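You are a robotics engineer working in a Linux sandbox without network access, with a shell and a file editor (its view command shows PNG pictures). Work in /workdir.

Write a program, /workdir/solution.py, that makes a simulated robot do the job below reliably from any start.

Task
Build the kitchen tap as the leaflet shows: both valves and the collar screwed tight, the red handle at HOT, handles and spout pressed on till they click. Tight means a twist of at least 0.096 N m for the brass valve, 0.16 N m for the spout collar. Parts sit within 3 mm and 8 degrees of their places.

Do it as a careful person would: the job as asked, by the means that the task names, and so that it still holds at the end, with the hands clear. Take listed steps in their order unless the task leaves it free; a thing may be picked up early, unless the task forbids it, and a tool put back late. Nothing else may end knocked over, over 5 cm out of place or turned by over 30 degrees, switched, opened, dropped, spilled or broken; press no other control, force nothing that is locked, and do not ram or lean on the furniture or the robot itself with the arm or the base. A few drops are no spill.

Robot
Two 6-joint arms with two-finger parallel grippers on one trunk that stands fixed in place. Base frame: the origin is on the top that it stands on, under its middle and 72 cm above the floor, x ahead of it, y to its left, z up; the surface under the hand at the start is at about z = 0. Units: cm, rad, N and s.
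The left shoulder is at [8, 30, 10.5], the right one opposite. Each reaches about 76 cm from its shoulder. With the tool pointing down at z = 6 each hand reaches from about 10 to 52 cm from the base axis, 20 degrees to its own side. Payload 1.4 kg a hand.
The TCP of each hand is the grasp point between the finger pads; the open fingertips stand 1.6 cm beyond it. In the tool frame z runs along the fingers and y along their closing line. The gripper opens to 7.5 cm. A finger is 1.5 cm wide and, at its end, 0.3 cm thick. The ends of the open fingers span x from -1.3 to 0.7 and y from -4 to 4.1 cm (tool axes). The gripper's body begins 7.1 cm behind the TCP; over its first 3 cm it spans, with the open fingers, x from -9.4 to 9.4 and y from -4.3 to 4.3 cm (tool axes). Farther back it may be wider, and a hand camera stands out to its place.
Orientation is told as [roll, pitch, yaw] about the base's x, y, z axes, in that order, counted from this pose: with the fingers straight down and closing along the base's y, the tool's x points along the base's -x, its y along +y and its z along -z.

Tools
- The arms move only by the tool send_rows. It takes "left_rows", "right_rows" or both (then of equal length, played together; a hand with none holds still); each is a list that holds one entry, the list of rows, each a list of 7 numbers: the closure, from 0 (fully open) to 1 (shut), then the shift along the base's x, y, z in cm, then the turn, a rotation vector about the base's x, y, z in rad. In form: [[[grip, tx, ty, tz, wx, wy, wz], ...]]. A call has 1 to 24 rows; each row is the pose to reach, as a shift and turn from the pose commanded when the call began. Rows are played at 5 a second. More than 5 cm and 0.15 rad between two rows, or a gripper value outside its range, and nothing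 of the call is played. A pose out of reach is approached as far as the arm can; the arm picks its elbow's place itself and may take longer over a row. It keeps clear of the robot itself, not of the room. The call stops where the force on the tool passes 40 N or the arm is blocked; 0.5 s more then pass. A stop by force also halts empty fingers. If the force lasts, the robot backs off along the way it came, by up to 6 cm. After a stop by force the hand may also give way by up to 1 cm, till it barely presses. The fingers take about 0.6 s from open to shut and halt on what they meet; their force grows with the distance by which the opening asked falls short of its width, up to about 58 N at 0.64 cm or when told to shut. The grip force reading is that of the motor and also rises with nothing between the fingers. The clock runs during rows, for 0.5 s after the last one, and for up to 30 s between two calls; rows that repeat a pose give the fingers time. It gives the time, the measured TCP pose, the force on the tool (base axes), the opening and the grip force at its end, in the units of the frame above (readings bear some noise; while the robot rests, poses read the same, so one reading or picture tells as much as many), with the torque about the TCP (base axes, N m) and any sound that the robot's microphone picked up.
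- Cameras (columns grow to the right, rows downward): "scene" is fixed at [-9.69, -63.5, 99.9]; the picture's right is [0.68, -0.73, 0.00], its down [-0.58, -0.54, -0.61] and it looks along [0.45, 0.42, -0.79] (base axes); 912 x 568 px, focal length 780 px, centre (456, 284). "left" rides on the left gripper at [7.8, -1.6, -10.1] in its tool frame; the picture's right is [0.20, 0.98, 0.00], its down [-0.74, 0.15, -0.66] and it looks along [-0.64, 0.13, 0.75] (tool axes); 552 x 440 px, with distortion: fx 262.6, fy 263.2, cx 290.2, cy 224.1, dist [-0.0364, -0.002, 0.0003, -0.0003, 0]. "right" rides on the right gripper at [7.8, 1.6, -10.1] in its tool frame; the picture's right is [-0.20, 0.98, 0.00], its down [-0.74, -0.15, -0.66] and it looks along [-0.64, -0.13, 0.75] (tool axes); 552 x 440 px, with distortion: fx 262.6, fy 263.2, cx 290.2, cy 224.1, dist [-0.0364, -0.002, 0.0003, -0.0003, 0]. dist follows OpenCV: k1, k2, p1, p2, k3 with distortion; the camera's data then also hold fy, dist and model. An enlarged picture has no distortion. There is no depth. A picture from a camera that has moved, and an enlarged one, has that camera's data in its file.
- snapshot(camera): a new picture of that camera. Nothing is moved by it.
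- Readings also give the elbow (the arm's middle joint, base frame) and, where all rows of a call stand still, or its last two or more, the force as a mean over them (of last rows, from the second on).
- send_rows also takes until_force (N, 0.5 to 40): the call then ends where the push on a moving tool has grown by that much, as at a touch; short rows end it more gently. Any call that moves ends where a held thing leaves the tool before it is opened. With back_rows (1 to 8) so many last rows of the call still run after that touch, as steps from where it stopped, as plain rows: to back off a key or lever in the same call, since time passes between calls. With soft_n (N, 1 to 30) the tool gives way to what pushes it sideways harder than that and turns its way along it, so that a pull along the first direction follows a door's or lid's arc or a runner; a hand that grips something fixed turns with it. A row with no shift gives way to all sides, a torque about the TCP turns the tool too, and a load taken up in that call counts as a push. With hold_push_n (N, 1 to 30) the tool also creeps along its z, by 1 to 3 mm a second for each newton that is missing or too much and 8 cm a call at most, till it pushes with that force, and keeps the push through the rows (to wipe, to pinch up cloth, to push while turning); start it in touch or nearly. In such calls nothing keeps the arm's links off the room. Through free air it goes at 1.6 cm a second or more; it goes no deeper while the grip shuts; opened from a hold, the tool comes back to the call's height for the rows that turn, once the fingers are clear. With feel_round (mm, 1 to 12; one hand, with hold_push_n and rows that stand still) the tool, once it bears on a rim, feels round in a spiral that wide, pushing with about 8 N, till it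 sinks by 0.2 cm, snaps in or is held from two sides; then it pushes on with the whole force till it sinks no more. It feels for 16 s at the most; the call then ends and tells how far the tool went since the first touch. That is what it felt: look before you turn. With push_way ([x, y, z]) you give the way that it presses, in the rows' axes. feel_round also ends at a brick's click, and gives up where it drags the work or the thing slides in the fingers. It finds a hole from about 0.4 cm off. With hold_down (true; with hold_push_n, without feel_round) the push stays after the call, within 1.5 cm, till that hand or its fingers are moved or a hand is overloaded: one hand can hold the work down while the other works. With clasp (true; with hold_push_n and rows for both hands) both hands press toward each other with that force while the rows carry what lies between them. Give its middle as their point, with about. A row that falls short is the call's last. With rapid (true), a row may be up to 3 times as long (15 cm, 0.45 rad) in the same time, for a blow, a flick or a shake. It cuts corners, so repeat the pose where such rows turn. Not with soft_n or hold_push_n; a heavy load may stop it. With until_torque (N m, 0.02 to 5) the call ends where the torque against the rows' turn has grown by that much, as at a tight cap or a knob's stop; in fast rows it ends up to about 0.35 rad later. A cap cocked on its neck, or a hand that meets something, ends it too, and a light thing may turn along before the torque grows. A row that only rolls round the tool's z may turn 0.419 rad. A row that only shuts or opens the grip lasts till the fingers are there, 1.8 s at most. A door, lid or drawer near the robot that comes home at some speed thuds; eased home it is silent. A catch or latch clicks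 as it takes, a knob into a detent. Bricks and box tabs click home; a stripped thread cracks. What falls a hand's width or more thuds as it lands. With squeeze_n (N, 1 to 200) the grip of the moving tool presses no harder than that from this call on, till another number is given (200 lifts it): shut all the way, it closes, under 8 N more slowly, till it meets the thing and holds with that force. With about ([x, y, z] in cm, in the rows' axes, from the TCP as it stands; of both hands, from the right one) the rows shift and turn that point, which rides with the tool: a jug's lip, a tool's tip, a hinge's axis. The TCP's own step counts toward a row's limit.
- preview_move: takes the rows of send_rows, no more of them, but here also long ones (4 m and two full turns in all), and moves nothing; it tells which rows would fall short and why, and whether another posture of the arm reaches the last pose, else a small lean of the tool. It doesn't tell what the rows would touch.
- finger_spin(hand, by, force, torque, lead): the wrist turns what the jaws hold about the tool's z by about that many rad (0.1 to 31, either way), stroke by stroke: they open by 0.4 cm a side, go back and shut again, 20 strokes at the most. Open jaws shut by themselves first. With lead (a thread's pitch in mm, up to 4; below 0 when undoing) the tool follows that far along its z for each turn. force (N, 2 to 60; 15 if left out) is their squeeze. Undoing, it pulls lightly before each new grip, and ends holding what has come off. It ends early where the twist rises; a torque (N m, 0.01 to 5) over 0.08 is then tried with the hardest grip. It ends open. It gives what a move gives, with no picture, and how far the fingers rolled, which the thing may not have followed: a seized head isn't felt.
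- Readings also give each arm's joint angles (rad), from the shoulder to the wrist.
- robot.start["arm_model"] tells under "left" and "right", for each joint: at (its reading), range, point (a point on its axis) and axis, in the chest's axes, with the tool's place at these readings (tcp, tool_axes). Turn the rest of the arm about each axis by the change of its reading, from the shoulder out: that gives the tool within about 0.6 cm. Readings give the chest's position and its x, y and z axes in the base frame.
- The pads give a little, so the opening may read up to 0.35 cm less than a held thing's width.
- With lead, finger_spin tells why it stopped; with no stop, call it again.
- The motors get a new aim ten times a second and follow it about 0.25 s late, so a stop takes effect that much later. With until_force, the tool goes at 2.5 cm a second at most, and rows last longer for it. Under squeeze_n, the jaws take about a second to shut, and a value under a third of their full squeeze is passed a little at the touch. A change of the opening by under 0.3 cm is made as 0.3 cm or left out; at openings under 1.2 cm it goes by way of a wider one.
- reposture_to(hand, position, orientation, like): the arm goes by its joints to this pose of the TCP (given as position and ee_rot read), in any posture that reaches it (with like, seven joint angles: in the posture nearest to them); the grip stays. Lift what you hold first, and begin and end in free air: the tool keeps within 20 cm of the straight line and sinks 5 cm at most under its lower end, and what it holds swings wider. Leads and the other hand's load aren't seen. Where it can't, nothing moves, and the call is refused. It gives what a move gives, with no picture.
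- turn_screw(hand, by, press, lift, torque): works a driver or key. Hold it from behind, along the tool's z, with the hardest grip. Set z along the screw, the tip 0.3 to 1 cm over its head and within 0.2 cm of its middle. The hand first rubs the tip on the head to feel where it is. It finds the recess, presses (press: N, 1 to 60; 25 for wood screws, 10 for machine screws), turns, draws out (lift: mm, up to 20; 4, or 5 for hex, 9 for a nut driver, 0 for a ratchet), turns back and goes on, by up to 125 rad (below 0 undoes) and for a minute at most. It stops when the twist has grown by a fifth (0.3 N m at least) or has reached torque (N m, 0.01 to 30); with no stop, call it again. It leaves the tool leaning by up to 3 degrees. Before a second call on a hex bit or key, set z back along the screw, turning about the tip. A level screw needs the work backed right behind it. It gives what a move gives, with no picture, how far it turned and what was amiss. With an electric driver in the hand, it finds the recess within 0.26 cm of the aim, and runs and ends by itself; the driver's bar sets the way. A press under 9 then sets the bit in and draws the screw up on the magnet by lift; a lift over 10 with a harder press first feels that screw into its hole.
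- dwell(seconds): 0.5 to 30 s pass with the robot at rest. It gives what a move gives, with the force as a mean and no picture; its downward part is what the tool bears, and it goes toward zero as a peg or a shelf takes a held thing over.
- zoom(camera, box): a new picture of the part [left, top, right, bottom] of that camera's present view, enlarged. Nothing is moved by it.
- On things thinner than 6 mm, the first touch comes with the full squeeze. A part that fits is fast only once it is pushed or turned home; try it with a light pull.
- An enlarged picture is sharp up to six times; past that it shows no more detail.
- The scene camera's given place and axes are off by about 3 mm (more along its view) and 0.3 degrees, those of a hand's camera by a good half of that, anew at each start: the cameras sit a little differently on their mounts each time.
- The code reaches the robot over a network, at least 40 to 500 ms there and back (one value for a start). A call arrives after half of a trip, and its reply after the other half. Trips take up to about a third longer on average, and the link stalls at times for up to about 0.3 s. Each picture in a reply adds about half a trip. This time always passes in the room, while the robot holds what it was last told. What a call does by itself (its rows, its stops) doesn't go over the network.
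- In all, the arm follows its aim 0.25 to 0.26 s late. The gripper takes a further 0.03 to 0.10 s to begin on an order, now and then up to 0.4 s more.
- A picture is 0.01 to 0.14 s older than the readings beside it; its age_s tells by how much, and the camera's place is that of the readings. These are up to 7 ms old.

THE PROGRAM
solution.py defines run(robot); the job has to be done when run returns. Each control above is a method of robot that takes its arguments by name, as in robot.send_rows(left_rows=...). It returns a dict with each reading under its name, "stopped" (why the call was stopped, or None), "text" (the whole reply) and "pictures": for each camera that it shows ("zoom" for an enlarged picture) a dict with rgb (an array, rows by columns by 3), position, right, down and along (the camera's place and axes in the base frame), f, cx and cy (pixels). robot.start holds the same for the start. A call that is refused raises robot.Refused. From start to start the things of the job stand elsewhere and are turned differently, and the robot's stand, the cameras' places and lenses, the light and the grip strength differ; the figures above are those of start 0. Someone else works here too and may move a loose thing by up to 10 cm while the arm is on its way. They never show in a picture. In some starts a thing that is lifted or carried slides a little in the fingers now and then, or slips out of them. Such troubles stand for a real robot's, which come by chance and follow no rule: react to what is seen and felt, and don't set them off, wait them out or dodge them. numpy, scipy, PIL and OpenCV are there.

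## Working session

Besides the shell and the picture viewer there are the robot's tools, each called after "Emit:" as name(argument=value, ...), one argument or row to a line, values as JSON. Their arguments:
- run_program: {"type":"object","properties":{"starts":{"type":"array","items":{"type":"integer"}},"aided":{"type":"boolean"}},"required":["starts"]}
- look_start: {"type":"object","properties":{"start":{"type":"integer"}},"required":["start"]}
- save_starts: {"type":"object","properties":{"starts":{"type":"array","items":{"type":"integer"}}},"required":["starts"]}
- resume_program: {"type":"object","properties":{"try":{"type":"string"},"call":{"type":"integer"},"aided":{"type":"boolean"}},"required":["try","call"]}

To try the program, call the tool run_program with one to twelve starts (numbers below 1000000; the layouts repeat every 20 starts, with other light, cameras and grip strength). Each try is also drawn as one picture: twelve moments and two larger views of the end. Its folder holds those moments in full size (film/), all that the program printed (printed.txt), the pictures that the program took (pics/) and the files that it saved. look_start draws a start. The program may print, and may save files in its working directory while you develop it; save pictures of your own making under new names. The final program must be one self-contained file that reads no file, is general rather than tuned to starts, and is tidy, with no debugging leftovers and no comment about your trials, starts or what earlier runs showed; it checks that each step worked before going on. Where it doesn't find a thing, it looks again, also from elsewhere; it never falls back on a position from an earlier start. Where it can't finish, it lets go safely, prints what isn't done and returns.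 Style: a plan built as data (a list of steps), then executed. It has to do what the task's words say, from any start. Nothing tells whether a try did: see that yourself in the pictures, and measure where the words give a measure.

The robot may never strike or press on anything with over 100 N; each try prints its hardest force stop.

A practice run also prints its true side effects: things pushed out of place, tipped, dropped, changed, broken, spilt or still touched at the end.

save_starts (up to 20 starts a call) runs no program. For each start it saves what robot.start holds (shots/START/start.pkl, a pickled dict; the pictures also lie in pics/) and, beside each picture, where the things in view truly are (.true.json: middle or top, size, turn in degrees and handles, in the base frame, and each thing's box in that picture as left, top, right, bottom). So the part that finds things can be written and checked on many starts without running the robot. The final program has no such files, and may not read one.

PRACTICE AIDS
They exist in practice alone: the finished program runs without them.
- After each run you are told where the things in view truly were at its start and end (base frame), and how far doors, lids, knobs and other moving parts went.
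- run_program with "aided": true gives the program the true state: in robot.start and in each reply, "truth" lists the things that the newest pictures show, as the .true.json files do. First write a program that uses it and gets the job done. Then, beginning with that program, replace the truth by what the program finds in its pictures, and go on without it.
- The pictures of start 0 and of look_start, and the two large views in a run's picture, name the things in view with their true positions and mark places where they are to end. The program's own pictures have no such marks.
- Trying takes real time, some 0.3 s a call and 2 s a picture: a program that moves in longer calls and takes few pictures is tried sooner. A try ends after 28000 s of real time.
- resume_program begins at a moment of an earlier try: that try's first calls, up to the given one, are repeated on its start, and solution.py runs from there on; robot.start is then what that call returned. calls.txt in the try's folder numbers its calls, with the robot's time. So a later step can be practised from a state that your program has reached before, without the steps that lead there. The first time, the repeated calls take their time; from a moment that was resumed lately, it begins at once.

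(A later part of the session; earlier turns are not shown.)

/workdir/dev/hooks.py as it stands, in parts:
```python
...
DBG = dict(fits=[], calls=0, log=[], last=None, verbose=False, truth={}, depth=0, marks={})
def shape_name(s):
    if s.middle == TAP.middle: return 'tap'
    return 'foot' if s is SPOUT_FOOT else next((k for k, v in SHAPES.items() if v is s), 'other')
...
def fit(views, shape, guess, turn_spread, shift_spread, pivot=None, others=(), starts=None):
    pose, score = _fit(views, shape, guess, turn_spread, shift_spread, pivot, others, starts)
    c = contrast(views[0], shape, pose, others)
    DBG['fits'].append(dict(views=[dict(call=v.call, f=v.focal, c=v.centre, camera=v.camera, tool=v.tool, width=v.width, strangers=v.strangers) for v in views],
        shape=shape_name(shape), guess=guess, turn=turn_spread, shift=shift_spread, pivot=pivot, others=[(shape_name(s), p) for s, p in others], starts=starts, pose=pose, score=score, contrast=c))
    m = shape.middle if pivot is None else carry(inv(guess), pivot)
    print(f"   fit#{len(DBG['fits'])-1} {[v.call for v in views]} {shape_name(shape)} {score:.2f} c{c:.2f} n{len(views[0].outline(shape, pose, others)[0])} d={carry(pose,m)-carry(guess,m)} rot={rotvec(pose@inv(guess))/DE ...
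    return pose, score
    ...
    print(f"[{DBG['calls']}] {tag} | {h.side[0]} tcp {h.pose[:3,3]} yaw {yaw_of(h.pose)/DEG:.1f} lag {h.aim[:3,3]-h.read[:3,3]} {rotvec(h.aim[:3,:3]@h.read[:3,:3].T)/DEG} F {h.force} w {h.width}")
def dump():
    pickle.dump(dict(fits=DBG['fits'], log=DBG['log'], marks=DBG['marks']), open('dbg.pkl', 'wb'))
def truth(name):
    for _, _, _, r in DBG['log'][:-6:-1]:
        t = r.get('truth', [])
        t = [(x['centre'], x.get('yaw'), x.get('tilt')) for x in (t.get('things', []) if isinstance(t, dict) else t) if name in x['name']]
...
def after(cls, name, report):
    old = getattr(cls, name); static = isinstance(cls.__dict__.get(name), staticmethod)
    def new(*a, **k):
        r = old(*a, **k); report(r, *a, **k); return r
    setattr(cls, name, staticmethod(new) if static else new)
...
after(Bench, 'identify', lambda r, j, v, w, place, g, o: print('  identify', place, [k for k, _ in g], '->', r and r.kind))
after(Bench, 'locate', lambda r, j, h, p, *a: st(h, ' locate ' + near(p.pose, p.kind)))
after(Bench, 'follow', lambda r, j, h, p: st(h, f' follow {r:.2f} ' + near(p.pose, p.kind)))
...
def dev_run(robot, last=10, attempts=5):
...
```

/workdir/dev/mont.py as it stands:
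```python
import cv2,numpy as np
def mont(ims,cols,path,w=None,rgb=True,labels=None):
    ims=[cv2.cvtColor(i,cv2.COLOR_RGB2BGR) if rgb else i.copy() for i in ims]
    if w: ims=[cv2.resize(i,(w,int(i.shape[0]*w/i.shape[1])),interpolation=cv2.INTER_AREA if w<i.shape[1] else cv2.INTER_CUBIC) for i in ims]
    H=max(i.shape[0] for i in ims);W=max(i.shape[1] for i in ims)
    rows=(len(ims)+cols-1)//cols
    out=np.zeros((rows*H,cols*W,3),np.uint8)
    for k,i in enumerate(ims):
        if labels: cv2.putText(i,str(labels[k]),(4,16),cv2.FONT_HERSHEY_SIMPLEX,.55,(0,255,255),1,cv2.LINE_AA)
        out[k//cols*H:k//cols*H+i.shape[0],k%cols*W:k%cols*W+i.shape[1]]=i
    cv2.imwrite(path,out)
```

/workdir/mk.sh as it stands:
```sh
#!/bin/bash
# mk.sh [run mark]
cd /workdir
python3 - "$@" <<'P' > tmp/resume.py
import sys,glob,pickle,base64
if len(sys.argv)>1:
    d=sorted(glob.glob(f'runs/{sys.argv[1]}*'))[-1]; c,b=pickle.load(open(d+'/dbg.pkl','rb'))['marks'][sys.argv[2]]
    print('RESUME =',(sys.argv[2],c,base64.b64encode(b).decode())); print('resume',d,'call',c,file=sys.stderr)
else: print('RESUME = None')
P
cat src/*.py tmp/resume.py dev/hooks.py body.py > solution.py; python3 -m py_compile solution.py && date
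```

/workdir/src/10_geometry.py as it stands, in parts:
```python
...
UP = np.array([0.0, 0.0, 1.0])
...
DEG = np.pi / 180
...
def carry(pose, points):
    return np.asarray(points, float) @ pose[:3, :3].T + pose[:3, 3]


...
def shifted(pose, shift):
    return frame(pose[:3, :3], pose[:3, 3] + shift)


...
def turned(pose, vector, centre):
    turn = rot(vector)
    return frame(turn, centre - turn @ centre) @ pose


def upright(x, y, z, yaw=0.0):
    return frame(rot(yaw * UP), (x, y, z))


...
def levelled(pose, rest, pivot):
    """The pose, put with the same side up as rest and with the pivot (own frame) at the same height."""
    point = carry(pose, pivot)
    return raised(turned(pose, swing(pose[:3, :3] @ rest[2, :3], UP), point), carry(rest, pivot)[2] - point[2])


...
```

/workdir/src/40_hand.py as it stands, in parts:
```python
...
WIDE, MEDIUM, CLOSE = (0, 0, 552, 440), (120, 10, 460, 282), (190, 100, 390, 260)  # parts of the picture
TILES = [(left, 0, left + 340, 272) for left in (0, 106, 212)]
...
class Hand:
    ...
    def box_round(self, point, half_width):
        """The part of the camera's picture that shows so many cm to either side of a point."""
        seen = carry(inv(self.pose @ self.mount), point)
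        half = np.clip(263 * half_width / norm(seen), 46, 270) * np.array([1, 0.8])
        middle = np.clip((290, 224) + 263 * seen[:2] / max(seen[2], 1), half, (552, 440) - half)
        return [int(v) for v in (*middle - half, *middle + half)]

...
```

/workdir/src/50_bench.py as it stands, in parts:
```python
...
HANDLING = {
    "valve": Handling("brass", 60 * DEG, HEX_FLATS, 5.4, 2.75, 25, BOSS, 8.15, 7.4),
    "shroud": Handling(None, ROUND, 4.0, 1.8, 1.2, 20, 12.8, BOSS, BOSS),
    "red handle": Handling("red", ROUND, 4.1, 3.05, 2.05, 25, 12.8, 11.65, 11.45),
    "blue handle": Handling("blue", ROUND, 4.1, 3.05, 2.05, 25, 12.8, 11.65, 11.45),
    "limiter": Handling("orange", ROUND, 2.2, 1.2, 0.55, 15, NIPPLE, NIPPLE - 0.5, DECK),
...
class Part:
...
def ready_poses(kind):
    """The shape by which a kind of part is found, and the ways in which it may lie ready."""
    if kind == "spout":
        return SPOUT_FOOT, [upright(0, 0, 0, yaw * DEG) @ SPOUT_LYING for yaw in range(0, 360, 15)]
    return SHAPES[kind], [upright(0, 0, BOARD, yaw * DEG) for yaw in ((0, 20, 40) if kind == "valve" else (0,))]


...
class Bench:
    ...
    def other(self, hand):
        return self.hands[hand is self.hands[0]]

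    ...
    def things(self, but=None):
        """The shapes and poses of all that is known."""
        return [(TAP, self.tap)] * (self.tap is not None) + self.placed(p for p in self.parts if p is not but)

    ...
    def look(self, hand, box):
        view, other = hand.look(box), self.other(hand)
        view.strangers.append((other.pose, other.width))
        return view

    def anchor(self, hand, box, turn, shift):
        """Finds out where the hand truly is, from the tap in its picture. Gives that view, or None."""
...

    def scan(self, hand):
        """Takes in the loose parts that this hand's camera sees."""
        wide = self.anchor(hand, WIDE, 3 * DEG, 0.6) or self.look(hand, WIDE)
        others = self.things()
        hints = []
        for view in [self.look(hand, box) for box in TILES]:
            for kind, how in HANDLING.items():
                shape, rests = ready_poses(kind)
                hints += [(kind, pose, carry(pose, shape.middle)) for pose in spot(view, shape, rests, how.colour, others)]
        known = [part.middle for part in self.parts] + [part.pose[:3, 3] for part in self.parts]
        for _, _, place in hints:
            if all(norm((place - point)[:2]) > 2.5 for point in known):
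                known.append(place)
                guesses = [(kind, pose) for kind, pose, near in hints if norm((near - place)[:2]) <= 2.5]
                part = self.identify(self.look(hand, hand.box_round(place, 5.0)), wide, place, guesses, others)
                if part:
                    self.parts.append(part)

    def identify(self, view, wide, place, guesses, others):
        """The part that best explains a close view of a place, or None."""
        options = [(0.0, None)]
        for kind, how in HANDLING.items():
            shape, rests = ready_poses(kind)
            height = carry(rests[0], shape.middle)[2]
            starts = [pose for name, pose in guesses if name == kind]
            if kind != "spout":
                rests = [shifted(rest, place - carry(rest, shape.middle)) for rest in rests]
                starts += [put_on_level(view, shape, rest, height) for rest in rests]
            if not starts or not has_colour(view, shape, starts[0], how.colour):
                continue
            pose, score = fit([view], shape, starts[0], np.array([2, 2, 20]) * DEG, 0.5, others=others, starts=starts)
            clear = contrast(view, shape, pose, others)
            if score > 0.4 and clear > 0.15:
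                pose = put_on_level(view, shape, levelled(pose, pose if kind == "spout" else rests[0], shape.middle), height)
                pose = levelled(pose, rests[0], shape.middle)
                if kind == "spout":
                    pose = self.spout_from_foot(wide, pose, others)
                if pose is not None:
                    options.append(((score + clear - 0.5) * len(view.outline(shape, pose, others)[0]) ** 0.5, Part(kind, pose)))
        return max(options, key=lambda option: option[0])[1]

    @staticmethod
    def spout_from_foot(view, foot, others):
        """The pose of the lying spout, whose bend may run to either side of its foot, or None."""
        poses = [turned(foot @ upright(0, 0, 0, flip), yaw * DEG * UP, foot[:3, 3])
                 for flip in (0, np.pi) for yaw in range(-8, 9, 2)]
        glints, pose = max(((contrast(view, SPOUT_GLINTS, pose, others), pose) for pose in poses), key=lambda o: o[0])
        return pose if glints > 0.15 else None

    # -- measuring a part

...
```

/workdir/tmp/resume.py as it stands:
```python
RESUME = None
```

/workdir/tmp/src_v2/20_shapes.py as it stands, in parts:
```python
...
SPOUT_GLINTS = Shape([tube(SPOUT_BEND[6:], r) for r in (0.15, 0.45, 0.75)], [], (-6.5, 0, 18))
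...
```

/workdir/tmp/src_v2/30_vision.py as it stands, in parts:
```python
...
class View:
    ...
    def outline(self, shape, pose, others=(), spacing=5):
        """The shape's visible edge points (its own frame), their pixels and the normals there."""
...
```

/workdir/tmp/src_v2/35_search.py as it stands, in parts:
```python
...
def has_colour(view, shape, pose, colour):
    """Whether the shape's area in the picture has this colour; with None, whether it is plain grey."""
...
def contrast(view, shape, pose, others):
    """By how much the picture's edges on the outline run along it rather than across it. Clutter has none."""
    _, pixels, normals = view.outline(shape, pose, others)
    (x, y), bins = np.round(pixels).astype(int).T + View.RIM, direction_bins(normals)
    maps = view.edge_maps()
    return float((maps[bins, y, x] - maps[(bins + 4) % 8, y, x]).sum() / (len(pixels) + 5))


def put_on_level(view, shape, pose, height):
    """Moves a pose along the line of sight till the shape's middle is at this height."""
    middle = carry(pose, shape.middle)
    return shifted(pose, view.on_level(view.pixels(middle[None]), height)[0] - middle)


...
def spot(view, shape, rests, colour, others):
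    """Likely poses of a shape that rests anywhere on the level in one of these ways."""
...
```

```bash
cd /workdir && python3 - <<'P'
p='src/50_bench.py'; s=open(p).read()
a=s.index('    def scan(self, hand):'); b=s.index('    @staticmethod\n    def spout_from_foot')
s=s[:a]+'''    def scan(self, hand):
        """Takes in the loose parts that this hand's camera sees on its side of the bench."""
        def is_new(point):
            own, far = (norm(point[:2] - h.arm.base) for h in (hand, self.other(hand)))
            known = [carry(part.pose, ready_poses(part.kind)[0].middle) for part in self.parts]
            return own < far + 8 and all(norm((point - other)[:2]) > 2.2 for other in known)

        wide = self.anchor(hand, WIDE, 3 * DEG, 0.6) or self.look(hand, WIDE)
        others, hints, seen = self.things(), [], []
        for view, (kind, how) in product([self.look(hand, box) for box in TILES], HANDLING.items()):
            shape, rests = ready_poses(kind)
            hints += [(kind, pose, carry(pose, shape.middle)) for pose in spot(view, shape, rests, how.colour, others)]
        for _, _, place in hints:
            if is_new(place) and all(norm(place - other) > 2.2 for other in seen):
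                seen.append(place)
                guesses = [(kind, pose) for kind, pose, near in hints if norm(near - place) <= 2.2]
                part = self.identify(self.look(hand, hand.box_round(place, 5.0)), wide, place, guesses, others)
                if part and is_new(carry(part.pose, ready_poses(part.kind)[0].middle)):
                    self.parts.append(part)

    def identify(self, view, wide, place, guesses, others):
        """The part that best explains a close view of a place, or None."""
        options = [(0.0, None)]
        for kind, how in HANDLING.items():
            shape, rests = ready_poses(kind)
            height = carry(rests[0], shape.middle)[2]
            starts = [pose for name, pose in guesses if name == kind]
            if kind != "spout":
                starts += [put_on_level(view, shape, shifted(rest, place - carry(rest, shape.middle)), height) for rest in rests]
            colours = (how.colour, None) if how.colour == "blue" else (how.colour,)  # glare can wash the blue out
            if starts and any(has_colour(view, shape, starts[0], colour) for colour in colours):
                pose, score = fit([view], shape, starts[0], np.array([2, 2, 20]) * DEG, 0.5, others=others, starts=starts)
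                clear = contrast(view, shape, pose, others)
                merit = (score + clear - 0.5) * len(view.outline(shape, pose, others)[0]) ** 0.5
                pose = levelled(put_on_level(view, shape, pose, height), rests[0], shape.middle)
                if kind == "spout":
                    pose = self.spout_from_foot(wide, pose, others)
                if score > 0.4 and clear > 0.15 and pose is not None:
                    options.append((merit, Part(kind, pose)))
        return max(options, key=lambda option: option[0])[1]

'''+s[b:]
open(p,'w').write(s)
p='dev/hooks.py'; s=open(p).read()
s=s.replace("def shape_name(s):","""_LOG = []
_print = print
def print(*a):
    t = ' '.join(map(str, a)); _LOG.append(t)
    if t.startswith(('!!!!', 'LEFT')): _print(t[:230])
def shape_name(s):""",1)
s=s.replace("def dump():\n","def dump():\n    open('log.txt', 'w').write('\\n'.join(_LOG) + '\\n')\n")
s=s.replace("after(Bench, 'locate'","after(Bench, 'spout_from_foot', lambda r, v, f, o: print('  glints', [round(max(contrast(v, SPOUT_GLINTS, turned(f @ upright(0, 0, 0, flip), yaw * DEG * UP, f[:3, 3]), o) for yaw in range(-8, 9, 2)), 2) for flip in (0, np.pi)]))\nafter(Bench, 'locate'",1)
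open(p,'w').write(s)
P
cat > dev/pr.sh <<'P'
#!/bin/bash
# pr.sh run [grep -v pattern] [width]
cat /workdir/runs/$1*/log.txt | grep -v "${2:-zzzz}" | sed 's/ lag \(\[[^]]*\]\) \[[^]]*\]/ lag \1/; s/  */ /g; s/\[ /[/g; s/ \]/]/g' | cut -c1-${3:-200}
P
cat > body.py <<'P'
def run(robot):
    dev_run(robot, 10, 2)
P
./mk.sh
```

```text
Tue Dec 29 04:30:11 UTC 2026
```

Emit:
run_program(
  starts=[1,4],
  aided=true,
)

```text
start 1: the program ran to its end; ended at 2010 s after 1015 calls; force stops 0; side effects: none; picture: runs/023_start1/film.png
truly, at the start (base frame, cm): valve shroud middle [24.0, -26.8, 2.1], turned -90.0 degrees; valve shroud middle [27.5, -33.2, 2.1], turned -90.0 degrees; flow limiter middle [25.0, -13.0, 1.8], turned -90.0 degrees; spout bush middle [25.0, -5.5, 2.6], turned -90.0 degrees; brass valve middle [35.5, 13.0, 3.9], turned -90.0 degrees; red tap handle middle [42.5, 19.7, 2.7], turned -90.0 degrees; brass valve middle [42.8, 13.0, 3.9], turned -90.0 degrees; blue tap handle middle [38.3, 25.7, 2.7], turned -90.0 degrees; spout collar middle [25.0, 2.0, 2.3], turned -90.0 degrees; swan neck spout middle [33.2, -27.0, 3.4], turned -125.0 degrees; tap leaflet middle [59.2, -45.4, 13.3], turned -86.0 degrees; tap body middle [36.5, -4.0, 6.0], turned -90.0 degrees; tap kit board middle [32.5, -4.0, 1.4], turned -90.0 degrees; vice jaw middle [41.4, 64.0, 9.3], slid to -0.2 (shut -0.2, open 5.5); worktop end piece middle [72.0, 45.0, 19.4], turned 0.0 degrees; vice handle middle [29.3, 64.0, 5.7], turned to 0.0 degrees (shut 0.0, open 4900.0)
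truly, at the end (base frame, cm): spout bush middle [25.0, -5.5, 2.6], turned -90.0 degrees; brass valve middle [36.5, -12.5, 10.1], turned -91.0 degrees; red tap handle middle [36.6, 4.5, 13.0], turned -115.0 degrees; brass valve middle [36.6, 4.5, 10.1], turned -90.0 degrees; blue tap handle middle [36.5, -12.5, 13.0], turned -134.0 degrees; spout collar middle [25.0, 2.0, 2.3], turned -90.0 degrees; swan neck spout middle [33.3, -26.9, 3.4], turned -126.0 degrees; vice jaw middle [41.4, 64.0, 9.3], slid to -0.2 (shut -0.2, open 5.5); orange t-shirt middle [7.7, -59.7, 4.4], its own corners (two of the hem, then the upper outer ends) [[-1.7, -60.5, 0.3], [8.7, -57.9, 0.2], [-0.4, -72.6, 1.2], [0.8, -53.8, 0.1]], the middle of its top edge [18.7, -62.9, 0.5], 12% lying open; tap leaflet middle [59.2, -45.4, 13.3], turned -86.0 degrees; tap body middle [36.5, -4.0, 6.0], turned -90.0 degrees; tap kit board middle [32.5, -4.0, 1.4], turned -90.0 degrees
truly, parts that move: vice jaw slides from -2 (shut) to 55 (open) mm: -2 at the start, -2 to -2 on the way, -2 at the end; vice handle turns from 0 (shut) to 4900 (open) degrees: 0 at the start, 0 to 0 on the way, 0 at the end
!!!! trouble Trouble('the valve is not where it was') ['perform:1463', 'put:1268', 'take:1221', 'locate:1121']
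!!!! trouble Trouble('the shroud is not where it was') ['perform:1463', 'put:1268', 'take:1221', 'locate:1121']
!!!! trouble Trouble('the left camera does not find the tap') ['perform:1463', 'put:1273', 'line_up:1237', 'cross_check:1156', 'get_bearings:1012']
!!!! trouble Trouble('the limiter is not seen in its socket') ['perform:1464', 'check_sunk:1440']
!!!! trouble Trouble('the limiter is not where it was') ['perform:1463', 'put:1268', 'take:1221', 'locate:1121']
LEFT ['limiter at middle', 'bush at middle', 'collar at middle', 'spout at middle']

start 4: the program ran to its end; ended at 2732 s after 1346 calls; force stops 0; side effects: none; picture: runs/023_start4/film.png
truly, at the start (base frame, cm): valve shroud middle [24.0, -26.8, 2.1], turned -90.0 degrees; valve shroud middle [27.5, -33.2, 2.1], turned -90.0 degrees; spout bush middle [25.0, -5.5, 2.6], turned -90.0 degrees; brass valve middle [35.5, 13.0, 3.9], turned -90.0 degrees; red tap handle middle [42.5, 19.7, 2.7], turned -90.0 degrees; brass valve middle [42.8, 13.0, 3.9], turned -90.0 degrees; blue tap handle middle [38.3, 25.7, 2.7], turned -90.0 degrees; spout collar middle [25.0, 2.0, 2.3], turned -90.0 degrees; swan neck spout middle [33.2, -27.0, 3.4], turned -125.0 degrees; tap leaflet middle [60.9, -45.1, 13.3], turned -88.0 degrees; tap body middle [36.5, -4.0, 6.0], turned -90.0 degrees; tap kit board middle [32.5, -4.0, 1.4], turned -90.0 degrees; vice jaw middle [41.4, 64.0, 9.3], slid to -0.2 (shut -0.2, open 5.5); worktop end piece middle [72.0, 45.0, 19.4], turned 0.0 degrees; vice handle middle [29.3, 64.0, 5.7], turned to 0.0 degrees (shut 0.0, open 4900.0); orange t-shirt middle [7.7, -59.7, 4.4], its own corners (two of the hem, then the upper outer ends) [[-1.7,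 -60.5, 0.3], [8.7, -57.9, 0.2], [-0.4, -72.6, 1.2], [0.8, -53.8, 0.1]], the middle of its top edge [18.7, -62.9, 0.5], 12% lying open
truly, at the end (base frame, cm): valve shroud middle [36.7, 4.3, 10.5], turned -97.0 degrees; valve shroud middle [36.5, -12.7, 10.5], turned -50.0 degrees; brass valve middle [36.6, -12.6, 10.1], turned -91.0 degrees; red tap handle middle [36.7, 4.4, 13.0], turned -114.0 degrees; brass valve middle [36.7, 4.4, 10.1], turned -91.0 degrees; blue tap handle middle [36.6, -12.6, 13.0], turned -136.0 degrees; spout collar middle [36.6, -4.1, 10.5], turned -83.0 degrees; swan neck spout middle [30.2, -4.0, 19.4], turned -91.0 degrees; vice handle middle [29.3, 64.0, 5.7], turned to 0.0 degrees (shut 0.0, open 4900.0); orange t-shirt middle [7.7, -59.7, 4.4], its own corners (two of the hem, then the upper outer ends) [[-1.7, -60.5, 0.3], [8.7, -57.9, 0.2], [-0.4, -72.6, 1.2], [0.8, -53.8, 0.1]], the middle of its top edge [18.7, -62.9, 0.5], 12% lying open; vice jaw middle [41.4, 64.0, 9.3], slid to -0.2 (shut -0.2, open 5.5); tap leaflet middle [60.9, -45.1, 13.3], turned -88.0 degrees; tap body middle [36.6, -4.1, 6.0], turned -90.0 degrees; tap kit board middle [32.6, -4.0, 1.4], turned -90.0 degrees
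truly, parts that move: vice jaw slides from -2 (shut) to 55 (open) mm: -2 at the start, -2 to -2 on the way, -2 at the end; vice handle turns from 0 (shut) to 4900 (open) degrees: 0 at the start, 0 to 0 on the way, 0 at the end
!!!! trouble Trouble('the blue handle does not enter its socket') ['perform:1463', 'put:1279']
LEFT []
```

```bash
cd /workdir && dev/pr.sh 023_start1 'fit#\|locate\|follow\|identify\|known\| push ' 170 | head -120
```

```text
== mark 0 at call 4
#### step 0 valve at COLD
tap [36.98 -3.97 0.] 5.287192628944891 [(array([0., 0., 0.]), array([0., 0., 0.]), array([-0.09, 0.1 , 0.14])), (array([-0. , -0. , 0.89]), array([3.12, -0.8 , 0.]), arra
 glints [0.21, 0.21]
 glints [0.53, 0.03]
plan valve COLD right tilt 24 pick 36 place 35
== mark 0x at call 51
valve at COLD: the valve is not where it was
tap [37.43 -4.61 0.] 3.6088996633901083 [(array([0. , 0.03, -0.93]), array([1.8 , 4.3 , 2.17]), array([-0.09, 0.1 , 0.14])), (array([-0. , -0.03, 1.07]), array([2.35, -0.
== mark 0+ at call 69
#### step 0 valve at COLD
 glints [0.04, -0.02]
 glints [0.55, 0.07]
plan valve COLD right tilt 24 pick 34 place 34
[137] hold1 foot [36.91 11.28 1.16] valve est [37. 11.89 3.86] lean 0.5 true ([35.5, 13.0, 3.9], -90.0, 0) | r tcp [36.59 11.09 5.66] yaw 31.3 lag [0.02 -0.03 -0.44] F [-
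[139] hold1 foot [36.78 11.05 3.7] valve est [36.89 11.69 6.4] lean 1.2 true ([35.4, 12.7, 6.4], -90.0, 1) | r tcp [36.51 10.91 8.21] yaw 31.3 lag [0.11 0.15 0.01] F [-2.
[146] hold2 foot [38.42 -12.44 12.23] valve est [37.06 -11.8 14.93] lean 2.0 true ([37.0, -11.8, 14.9], -89.0, 1) | r tcp [38.21 -12.51 16.74] yaw 34.4 lag [-0.03 0.11 0.
[150] hold2 foot [38.08 -13.14 10.44] valve est [36.55 -12.59 13.14] lean 1.5 true ([36.5, -12.6, 13.1], -90.0, 2) | r tcp [37.7 -13.37 14.89] yaw 33.2 lag [0.11 0. 0.35]
[156] hold2 foot [37.97 -13.17 10.16] valve est [36.48 -12.6 12.86] lean 0.6 true ([36.5, -12.6, 12.9], -90.0, 1) | r tcp [37.69 -13.36 14.6] yaw 32.8 lag [0.34 0.14 0.3]
[165] hold2 foot [37.94 -12.91 10.3] valve est [36.48 -12.33 13.] lean 0.3 true ([36.5, -12.3, 13.0], -90.0, 1) | r tcp [37.68 -13.1 14.77] yaw 32.8 lag [0.08 -0.09 0.16]
[174] hold2 foot [37.96 -13.13 10.2] valve est [36.49 -12.55 12.9] lean 0.2 true ([36.5, -12.5, 12.9], -90.0, 1) | r tcp [37.73 -13.31 14.65] yaw 32.8 lag [0.07 -0.01 0.2
[180] lowered short -0.01 [-0.05 -0.03] | r tcp [37.68 -13.3 12.59] yaw 32.8 lag [0.28 0.15 -0.1] F [-0.3 -0.9 0.9] w 1.62
== mark 0p at call 184
 [281] send_rows: stopped in row 3 (right hand): the torque grew by the amount asked; the commanded pose is now the measured one ['stopped in row 3 (right hand): the torq
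[288] tighten True T [0.0, 0.07, 0.42] | r tcp [38.34 -13.44 11.63] yaw 91.9 lag [-0.03 -0.03 -0.01] F [-0.3 -0.4 0.5] w 1.62
== mark 1 at call 293
#### step 1 valve at HOT
plan valve HOT left tilt 12 pick -26 place -26
[316] hold1 foot [43.2 12.54 1.21] valve est [43.37 12.78 3.91] lean 0.8 true ([42.8, 13.0, 4.0], -90.0, 1) | l tcp [42.99 12.67 5.55] yaw -26.5 lag [0.21 -0.05 0.14] F [
[318] hold1 foot [43.16 12.52 3.89] valve est [43.34 12.74 6.59] lean 1.1 true ([42.8, 13.0, 6.6], -90.0, 1) | l tcp [42.98 12.63 8.23] yaw -26.5 lag [0.22 -0.01 0.46] F 
[325] hold2 foot [37.09 4.12 11.56] valve est [36.69 4.67 14.26] lean 1.4 true ([36.6, 4.7, 14.3], -90.0, 2) | l tcp [36.72 4.13 15.96] yaw -26.1 lag [0.03 0.11 0.63] F [
[333] hold2 foot [36.95 3.92 10.26] valve est [36.54 4.52 12.96] lean 0.6 true ([36.5, 4.5, 13.0], -90.0, 1) | l tcp [36.58 3.99 14.66] yaw -26.2 lag [0.11 -0.09 0.59] F 
[339] lowered short 0.00 [0.01 -0.02] | l tcp [36.55 3.93 12.55] yaw -26.2 lag [0.12 0.04 0.41] F [2.3 -3.7 1.8] w 1.65
== mark 1p at call 343
 [394] send_rows: stopped in row 10 (left hand): the held thing left the tool; the commanded pose is now the measured one ['stopped in row 10 (left hand): the held thing 
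[415] tighten False T [0.32, -0.33, 0.05] | l tcp [36.85 3.95 11.94] yaw -52.9 lag [-0.01 0.09 0.03] F [-1.2 -1.7 0.8] w 1.62
 [459] send_rows: stopped in row 5 (left hand): the torque grew by the amount asked; the commanded pose is now the measured one ['stopped in row 5 (left hand): the torque
[471] tighten True T [0.33, -0.15, 0.45] | l tcp [36.97 3.73 11.7] yaw -28.1 lag [-0.01 0.04 0.02] F [-2.4 -1.6 -0.9] w 1.58
== mark 2 at call 476
#### step 2 shroud at HOT
plan shroud HOT right tilt 20 pick -25 place 48
[491] hold1 foot [24.64 -27.77 1.19] shroud est [22.28 -26.31 2.09] lean 0.1 true ([24.1, -26.7, 2.1], -90.0, 0) | r tcp [24.25 -27.57 3.47] yaw -25.0 lag [-0.23 -0.21 -0
[493] hold1 foot [24.19 -27.83 3.77] shroud est [21.83 -26.34 4.67] lean 0.6 true ([23.6, -26.7, 4.6], -90.0, 1) | r tcp [23.82 -27.62 6.06] yaw -24.8 lag [0.2 -0.16 0.29
[500] hold2 foot [35.54 4.74 14.77] shroud est [35.23 5.42 15.67] lean 2.8 true ([35.3, 5.4, 15.7], -17.0, 3) | r tcp [35.26 4.29 17.09] yaw 48.5 lag [-0.1 -0.02 0.39] F 
[504] hold2 foot [36.9 4.11 13.81] shroud est [36.52 4.73 14.71] lean 0.6 true ([36.6, 4.7, 14.7], -17.0, 0) | r tcp [36.54 3.75 16.11] yaw 47.9 lag [0.21 -0.21 0.35] F [
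[507] hold2 foot [37.01 3.93 13.03] shroud est [36.62 4.54 13.93] lean 0.4 true ([36.7, 4.5, 14.0], -18.0, 1) | r tcp [36.67 3.59 15.32] yaw 47.7 lag [0.15 -0.27 0.85] F 
[512] hold2 foot [37.09 3.82 13.53] shroud est [36.68 4.42 14.43] lean 0.6 true ([36.7, 4.4, 14.4], -18.0, 0) | r tcp [36.67 3.42 15.86] yaw 47.9 lag [0.1 -0.07 0.38] F [
[518] hold2 foot [36.89 3.87 13.57] shroud est [36.49 4.49 14.47] lean 0.6 true ([36.5, 4.5, 14.5], -18.0, 0) | r tcp [36.53 3.52 15.85] yaw 47.7 lag [-0.08 -0.12 0.38] F
[527] lowered short -0.03 [-0.03 -0.01] | r tcp [36.51 3.52 11.86] yaw 47.6 lag [0.14 -0.09 0.77] F [-0.7 1.1 -0.6] w 3.89
== mark 2p at call 531
== mark 3 at call 531
#### step 3 shroud at COLD
plan shroud COLD right tilt 12 pick -12 place 28
== mark 3x at call 536
shroud at COLD: the shroud is not where it was
tap [37.08 -4.64 0.] 1.760048231315563 [(array([0. , 0.25, -0.87]), array([2.39, 3.82, 0.84]), array([-0.09, 0.1 , 0.14])), (array([-0. , -0.25, 0.35]), array([3.85, -1.5
== mark 3+ at call 552
#### step 3 shroud at COLD
 glints [0.03, 0.03]
 glints [0.63, 0.05]
plan shroud COLD right tilt 12 pick -11 place 29
[601] hold1 foot [28.43 -33.5 1.2] shroud est [26.96 -32.58 2.1] lean 0.1 true ([27.5, -33.1, 2.1], -90.0, 0) | r tcp [28.09 -33.44 3.35] yaw -10.8 lag [0.02 -0.15 -0.06]
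[603] hold1 foot [28.11 -33.44 3.72] shroud est [26.66 -32.52 4.62] lean 0.7 true ([27.2, -33.0, 4.6], -90.0, 1) | r tcp [27.81 -33.39 5.87] yaw -10.8 lag [0.3 -0.2 0.42]
[610] hold2 foot [36.61 -12.36 15.46] shroud est [35.78 -11.74 16.36] lean 2.8 true ([35.8, -11.7, 16.3], -50.0, 3) | r tcp [36.35 -12.61 17.55] yaw 29.3 lag [0. -0.18 -0
[619] hold2 foot [37.47 -13.06 13.19] shroud est [36.62 -12.42 14.09] lean 0.8 true ([36.6, -12.4, 14.0], -50.0, 0) | r tcp [37.16 -13.22 15.35] yaw 28.8 lag [-0.1 -0.08 
[622] hold2 foot [37.42 -13.1 13.13] shroud est [36.58 -12.46 14.03] lean 0.2 true ([36.6, -12.5, 14.0], -50.0, 0) | r tcp [37.12 -13.26 15.27] yaw 28.9 lag [-0.14 -0.16 
[629] hold2 foot [37.41 -13.14 13.55] shroud est [36.56 -12.5 14.45] lean 0.6 true ([36.6, -12.5, 14.5], -50.0, 1) | r tcp [37.1 -13.3 15.71] yaw 28.8 lag [0.01 -0.21 0.1
[639] lowered short 0.01 [-0.02 0.07] | r tcp [37.01 -13.22 11.77] yaw 28.8 lag [-0.03 -0.14 0.23] F [4.2 2. 1.5] w 3.83
== mark 3p at call 643
== mark 4 at call 643
#### step 4 red handle at HOT
plan red handle HOT left tilt 12 pick -16 place -40
[657] hold1 foot [42.21 19.78 1.18] red handle est [42.37 20.25 2.71] lean 0.2 true ([42.5, 19.7, 2.7], -90.0, 0) | l tcp [41.93 19.85 3.81] yaw -16.6 lag [-0.12 0.03 -0.
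[659] hold1 foot [41.72 20.03 2.79] red handle est [41.94 20.5 4.32] lean 1.8 true ([42.0, 19.8, 4.3], -90.0, 2) | l tcp [41.53 20.07 5.42] yaw -16.5 lag [0.28 -0.19 1.05
== mark 4x at call 666
!!!! trouble Trouble('the left camera does not find the tap') ['perform:1463', 'put:1273', 'line_up:1237', 'cross_check:1156', 'get_bearings:1012']
red handle at HOT: the left camera does not find the tap
 [672] send_rows: None ['left hand out of reach, approached as far as the arm can: row 4 (row 4: joint 4 at its end (1 is at the shoulder); short by 0.9 cm and 0.0 rad)']
[682] lowered short 0.02 [0.03 -0.05] | l tcp [41.95 19.84 3.84] yaw -16.8 lag [1.05 -0.82 -0.25] F [1.7 -0.6 2.4] w 3.96
tap [37.11 -4.83 0.] 2.169530712510512 [(array([-0.56, 0.8 , -0.31]), array([0.43, 4.14, 2.78]), array([-0.09, 0.1 , 0.14])), (array([0.15, -0.6 , 0.5]), array([3.98, -0.
== mark 4+ at call 697
#### step 4 red handle at HOT
 glints [0.08, -0.03]
 glints [0.02, 0.01]
 [715] send_rows: None ['left hand out of reach, approached as far as the arm can: row 6 (row 6: joint 4 at its end (1 is at the shoulder); short by 0.5 cm and 0.035 rad)
 glints [0.65, 0.08]
plan red handle HOT left tilt 12 pick -17 place -41
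[750] hold1 foot [41.05 18.14 1.19] red handle est [41.3 18.81 2.71] lean 0.1 true ([41.7, 19.9, 2.7], -91.0, 0) | l tcp [40.92 18.17 3.88] yaw -17.1 lag [0. 0.01 -0.12] 
[752] hold1 foot [40.83 18.24 3.33] red handle est [41.12 18.9 4.86] lean 1.5 true ([41.6, 20.0, 4.8], -91.0, 1) | l tcp [40.78 18.25 6.02] yaw -17.1 lag [0.14 -0.06 0.74
[761] hold2 foot [37.9 5.26 15.38] red handle est [37.66 6.01 16.91] lean 1.9 true ([37.7, 6.0, 16.9], -114.0, 2) | l tcp [37.75 5.28 18.1] yaw -40.3 lag [-0.03 0.18 -0.0
[768] hold2 foot [37.03 3.71 13.16] red handle est [36.72 4.52 14.69] lean 0.9 true ([36.8, 4.6, 14.7], -115.0, 1) | l tcp [36.85 3.8 15.9] yaw -41.4 lag [-0.15 -0.01 0.1
[777] hold2 foot [36.96 3.53 13.37] red handle est [36.64 4.35 14.9] lean 0.9 true ([36.7, 4.4, 14.9], -115.0, 0) | l tcp [36.76 3.63 16.11] yaw -41.4 lag [-0.07 -0.06 0.
[783] hold2 foot [36.85 3.62 13.64] red handle est [36.53 4.44 15.17] lean 1.0 true ([36.6, 4.5, 15.2], -115.0, 0) | l tcp [36.64 3.72 16.39] yaw -41.4 lag [-0. -0.09 0.3
[788] lowered short 0.06 [-0.01 -0.01] | l tcp [36.59 3.75 14.46] yaw -41.4 lag [0.04 0.03 0.25] F [2.4 -1.6 0.9] w 3.96
== mark 4p at call 792
 [806] send_rows: None ['heard: snap']
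== mark 5 at call 810
#### step 5 blue handle at COLD
plan blue handle COLD left tilt 32 pick -9 place -54
[825] hold1 foot [38.64 26.04 1.22] blue handle est [39.2 26.8 2.74] lean 0.2 true ([38.3, 25.7, 2.7], -90.0, 0) | l tcp [38.03 26.14 3.77] yaw -9.1 lag [-0.04 -0.07 -0.1
[827] hold1 foot [38.15 26.03 3.34] blue handle est [38.73 26.8 4.86] lean 1.2 true ([37.8, 25.7, 4.8], -90.0, 1) | l tcp [37.59 26.12 5.9] yaw -9.2 lag [0.4 -0.05 0.67] 
[834] hold2 foot [38.54 -12.88 15.16] blue handle est [37.57 -12.21 16.68] lean 4.4 true ([37.5, -12.1, 16.7], -135.0, 4) | l tcp [38.03 -12.51 17.75] yaw -54.1 lag [-0.0
[842] hold2 foot [37.53 -13.48 13.51] blue handle est [36.58 -12.68 15.03] lean 0.6 true ([36.5, -12.6, 15.0], -136.0, 1) | l tcp [37.07 -12.92 16.11] yaw -54.7 lag [0. -
[851] hold2 foot [37.67 -13.4 13.41] blue handle est [36.73 -12.58 14.94] lean 0.1 true ([36.7, -12.5, 14.9], -135.0, 1) | l tcp [37.21 -12.81 16.] yaw -54.3 lag [-0.06 0
[860] hold2 foot [37.62 -13.33 13.45] blue handle est [36.67 -12.5 14.98] lean 0.4 true ([36.6, -12.4, 15.0], -135.0, 1) | l tcp [37.15 -12.72 16.04] yaw -54.2 lag [-0.07
[865] hold2 foot [37.63 -13.37 13.78] blue handle est [36.69 -12.54 15.31] lean 0.8 true ([36.6, -12.5, 15.3], -135.0, 1) | l tcp [37.16 -12.76 16.37] yaw -54.1 lag [-0.0
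[870] hold2 foot [37.57 -13.37 13.36] blue handle est [36.63 -12.53 14.89] lean 0.8 true ([36.6, -12.4, 14.9], -135.0, 1) | l tcp [37.08 -12.73 15.95] yaw -54.1 lag [-0.0
[874] hold2 foot [37.56 -13.38 13.39] blue handle est [36.62 -12.54 14.91] lean 0.8 true ([36.6, -12.4, 14.9], -135.0, 1) | l tcp [37.07 -12.74 15.98] yaw -54.1 lag [-0.1
[885] lowered short -0.03 [-0.01 -0.04] | l tcp [36.95 -12.75 14.23] yaw -54.2 lag [0.17 0. 0.11] F [0.9 -2.6 1.9] w 3.93
== mark 5p at call 889
 [907] send_rows: None ['heard: snap']
== mark 6 at call 911
#### step 6 limiter at middle
plan limiter middle right tilt 12 pick 23 place 39
[925] hold1 foot [25.89 -14.08 1.2] limiter est [24.93 -12.82 1.8] lean 0.2 true ([25.0, -13.0, 1.8], -90.0, 0) | r tcp [25.63 -14.23 3.37] yaw 22.7 lag [-0.06 -0.28 0.05
[927] hold1 foot [25.63 -14.32 3.64] limiter est [24.67 -13.05 4.24] lean 0.4 true ([24.7, -13.2, 4.3], -90.0, 1) | r tcp [25.35 -14.46 5.84] yaw 22.8 lag [0.22 -0.05 0.5
[934] hold2 foot [36.75 -4.53 13.51] limiter est [36.12 -3.69 14.11] lean 2.5 true ([36.1, -3.7, 14.2], -73.0, 2) | r tcp [36.33 -4.85 15.8] yaw 39.6 lag [-0.1 0.04 -0.14
[940] hold2 foot [37.16 -4.84 11.23] limiter est [36.55 -4.01 11.83] lean 0.6 true ([36.6, -4.0, 11.9], -74.0, 1) | r tcp [36.85 -5.11 13.53] yaw 38.9 lag [0.04 -0.13 0.0
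[942] lowered short 0.01 [-0.02 -0.12] | r tcp [36.8 -5.21 12.61] yaw 38.8 lag [0.04 -0.08 0.15] F [1.2 1. 1.1] w 2.15
== mark 6p at call 945
```

```bash
cd /workdir && for d in runs/023_start1 runs/023_start4 runs/022_start1 runs/022_start12; do ls -l --time-style=full-iso $d | awk '{print $7, $9}' | tr '\n' ' '; ls -lt --time-style=full-iso $d/pics | awk 'NR==2{print "last pic", $7} END{print "first pic", $7, NR}'; done; du -sh runs; df -h /workdir | tail -1; nproc; dev/pr.sh 023_start1 'identify\|known\| push ' 150 | grep -n -A6 -B8 'mark 0x\|mark 3x\|mark 4x' | cut -c1-150 | grep -v '^--'
```

```text
  00:00:00.000000000 calls.txt 05:14:25.997448940 dbg.pkl 05:14:56.273450047 film 00:00:00.000000000 film.png 05:14:25.955696008 log.txt 05:14:17.759322367 pics 05:14:25.953448938 printed.txt 04:30:24.211604918 solution.py last pic 00:00:00.000000000
first pic 00:00:00.000000000 679
  00:00:00.000000000 calls.txt 05:31:53.653487231 dbg.pkl 05:32:33.241488678 film 00:00:00.000000000 film.png 05:31:53.593255214 log.txt 05:31:39.329689124 pics 05:31:53.589487229 printed.txt 04:30:25.189213590 solution.py last pic 00:00:00.000000000
first pic 00:00:00.000000000 707
  00:00:00.000000000 calls.txt 04:26:35.253873705 dbg.pkl 04:26:40.713344216 film 00:00:00.000000000 film.png 04:26:33.961343969 pics 04:26:35.249344016 printed.txt 04:22:41.707872606 solution.py last pic 00:00:00.000000000
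first pic 00:00:00.000000000 81
  00:00:00.000000000 calls.txt 04:27:08.157345219 dbg.pkl 04:27:13.745345423 film 00:00:00.000000000 film.png 04:27:06.710778960 pics 04:27:08.153345219 printed.txt 04:22:55.168611433 solution.py last pic 00:00:00.000000000
first pic 00:00:00.000000000 81
813M	runs
/dev/vda        252G  2.3G   79G   3% /
2
64- fit#59 [45] blue handle 0.19 c0.12 n301 d=[-0. -0.05 -0.07] rot=[-1.09 -0.97 -0.52]
65- fit#60 [45] bush 0.16 c0.07 n236 d=[-0.02 -0.13 0.1] rot=[2.64 0.14 1.56]
66- fit#61 [45] collar 0.17 c0.10 n369 d=[-0.17 0.03 0.34] rot=[6.08 0.85 -7.63]
67- fit#62 [46] valve 0.18 c0.05 n311 d=[0.14 0.23 -1.] rot=[0.92 -0.48 3.22]
68- fit#63 [46] foot 0.41 c0.23 n330 d=[-0.15 -0.09 0.36] rot=[-0.41 -1.83 0.05]
69- glints [0.53, 0.03]
70-plan valve COLD right tilt 24 pick 36 place 35
71- fit#64 [51] valve 0.25 c0.14 n260 d=[2.88 -1.3 0.83] rot=[-0.72 0.02 9.91]
72:== mark 0x at call 51
73-!!!! trouble Trouble('the valve is not where it was') ['perform:1463', 'put:1268', 'take:1221', 'locate:1121']
74-valve at COLD: the valve is not where it was
75- fit#65 [62] tap 0.71 c0.51 n214 d=[1.47 -1.52 -1.41] rot=[-2.68 -0.22 -0.18]
76- fit#66 [62] tap 0.27 c0.14 n280 d=[-1.72 0.44 -1.43] rot=[2.05 0.28 -0.58]
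77- fit#67 [63] tap 0.30 c0.07 n333 d=[0.03 0.31 0.73] rot=[-0.7 2.22 0.34]
78- fit#68 [63] tap 0.70 c0.50 n223 d=[1.58 -1.7 -1.52] rot=[-2.71 -0.24 -0.29]
309-[527] lowered short -0.03 [-0.03 -0.01] | r tcp [36.51 3.52 11.86] yaw 47.6 lag [0.14 -0.09 0.77] F [-0.7 1.1 -0.6] w 3.89
310- fit#230 [530] shroud 0.74 c0.46 n364 d=[-0.13 0. -0.07] rot=[0.44 -0.45 -0.01]
311-[530] follow -0.10 shroud est [36.5 4.5 10.4] lean 0.0 true ([36.6, 4.6, 10.5], -17.0, 0) | r tcp [36.58 3.55 11.79] yaw 48.1 lag [0.06 -0.03 0.07
312-== mark 2p at call 531
313-== mark 3 at call 531
314-#### step 3 shroud at COLD
315-plan shroud COLD right tilt 12 pick -12 place 28
316- fit#231 [536] shroud 0.12 c0.06 n375 d=[-0.78 1.15 -1.5] rot=[0.14 -1.42 0.01]
317:== mark 3x at call 536
318-!!!! trouble Trouble('the shroud is not where it was') ['perform:1463', 'put:1268', 'take:1221', 'locate:1121']
319-shroud at COLD: the shroud is not where it was
320- fit#232 [545] tap 0.66 c0.42 n296 d=[1.58 -1.51 -1.57] rot=[-2.05 1.83 0.38]
321- fit#233 [545] tap 0.33 c0.18 n389 d=[1.25 -2.92 -0.73] rot=[-4.99 -0.64 -2.06]
322- fit#234 [546] tap 0.29 c0.10 n443 d=[0.78 1.55 -0.31] rot=[2.69 -6.25 3.03]
323- fit#235 [546] tap 0.67 c0.42 n302 d=[1.73 -1.54 -1.71] rot=[-1.84 0.57 0.22]
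442- fit#328 [657] red handle 0.77 c0.44 n274 d=[0.07 -0.07 0.09] rot=[0.09 -0.24 -0.06]
443-[657] hold1 foot [42.21 19.78 1.18] red handle est [42.37 20.25 2.71] lean 0.2 true ([42.5, 19.7, 2.7], -90.0, 0) | l tcp [41.93 19.85 3.81] yaw -
444- fit#329 [659] red handle 0.78 c0.47 n274 d=[-0.01 0. 0.01] rot=[0.03 0.07 -0.01]
445- fit#330 [659] red handle 0.78 c0.47 n274 d=[-0. 0. 0.] rot=[0. 0.05 -0.1]
446-[659] hold1 foot [41.72 20.03 2.79] red handle est [41.94 20.5 4.32] lean 1.8 true ([42.0, 19.8, 4.3], -90.0, 2) | l tcp [41.53 20.07 5.42] yaw -1
447- fit#331 [664] tap 0.56 c0.36 n528 d=[0.24 0.56 -0.37] rot=[0.04 -2.02 -0.86]
448- fit#332 [665] tap 0.37 c0.22 n619 d=[-0.27 -0.49 0.43] rot=[-0.37 1.66 1.03]
449- fit#333 [666] tap 0.41 c0.29 n469 d=[0.07 -0.18 0.38] rot=[-1.07 4.43 0.61]
450:== mark 4x at call 666
451-!!!! trouble Trouble('the left camera does not find the tap') ['perform:1463', 'put:1273', 'line_up:1237', 'cross_check:1156', 'get_bearings:1012'
452-red handle at HOT: the left camera does not find the tap
453- [672] send_rows: None ['left hand out of reach, approached as far as the arm can: row 4 (row 4: joint 4 at its end (1 is at the shoulder); short 
454-[682] lowered short 0.02 [0.03 -0.05] | l tcp [41.95 19.84 3.84] yaw -16.8 lag [1.05 -0.82 -0.25] F [1.7 -0.6 2.4] w 3.96
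455- fit#334 [690] tap 0.33 c0.18 n392 d=[0.99 -2.39 -1.68] rot=[0.2 1.95 -1.67]
456- fit#335 [691] tap 0.30 c0.10 n439 d=[0.51 0.89 -1.36] rot=[-2.7 -0.85 0.44]
```

```bash
cd /workdir && dev/pr.sh 023_start1 'identify\|known\| push ' 120 | head -16; python3 dev/show.py 023_start1 6 7 8 664 665 666 k=0.8 cols=3
```

```text
 fit#0 [1] other 0.66 c0.54 n128 d=[-0.2 -0.11 0.07] rot=[0.12 -0.54 -0.07]
 fit#1 [3] other 0.66 c0.66 n128 d=[-0.09 0. 0.21] rot=[-0.15 -0.52 0.03]
== mark 0 at call 4
#### step 0 valve at COLD
 fit#2 [7] tap 0.30 c0.12 n269 d=[-1.47 -0.5 -1.63] rot=[0.92 4.69 -0.27]
 fit#3 [8] tap 0.29 c0.09 n319 d=[0.54 -1.86 0.52] rot=[-1.39 4.1 -2.18]
 fit#4 [8] tap 0.29 c0.12 n295 d=[-0.82 -0.43 -2.55] rot=[0.18 4.17 0.95]
 fit#5 [9] tap 0.26 c0.05 n404 d=[-0.22 -0.62 0.23] rot=[-0.14 -0.52 -0.57]
 fit#6 [9] tap 0.29 c0.10 n283 d=[-1.89 0.37 -1.59] rot=[1.77 5.76 0.]
 fit#7 [12] tap 0.60 c0.56 n293 d=[-1.75 -0.67 2.24] rot=[-2.64 0.59 -1.99]
 fit#8 [12] tap 0.37 c0.30 n319 d=[-1.59 -1.55 0.21] rot=[3.89 -2.97 3.19]
 fit#9 [12] tap 0.23 c0.11 n245 d=[-0.8 0.24 -2.] rot=[-6.25 7.66 1.14]
 fit#10 [12] tap 0.32 c0.11 n313 d=[-0.96 -1.33 -2.09] rot=[0.18 5.15 -0.67]
 fit#11 [12] tap 0.27 c0.09 n277 d=[-0.36 -2.02 -1.7] rot=[-2.8 3.78 -2.05]
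 fit#12 [13] tap 0.60 c0.53 n318 d=[-1.87 -0.7 2.31] rot=[-3.13 0.73 -2.38]
 fit#13 [13] tap 0.35 c0.18 n311 d=[-0.05 0.11 0.03] rot=[0.78 2.32 -1.1]Traceback (most recent call last):
  File "/workdir/dev/show.py", line 34, in <module>
    mont([pic(d,D,c,float(o.get('k',1)),o.get('ov','1')=='1') for c in cs],int(o.get('cols',3)),'/workdir/tmp/a.png',labels=cs)
          ~~~^^^^^^^^^^^^^^^^^^^^^^^^^^^^^^^^^^^^^^^^^^^^^^^^
  File "/workdir/dev/show.py", line 24, in pic
    im=cv2.resize(rgbof(d,D,c),None,fx=k,fy=k,interpolation=cv2.INTER_CUBIC);n=0
                  ~~~~~^^^^^^^
  File "/workdir/dev/show.py", line 15, in rgbof
    def rgbof(d,D,c): return cv2.cvtColor(cv2.imread(offset(d,D)[c]),cv2.COLOR_BGR2RGB)
                                                     ~~~~~~~~~~~^^^
KeyError: 6
```

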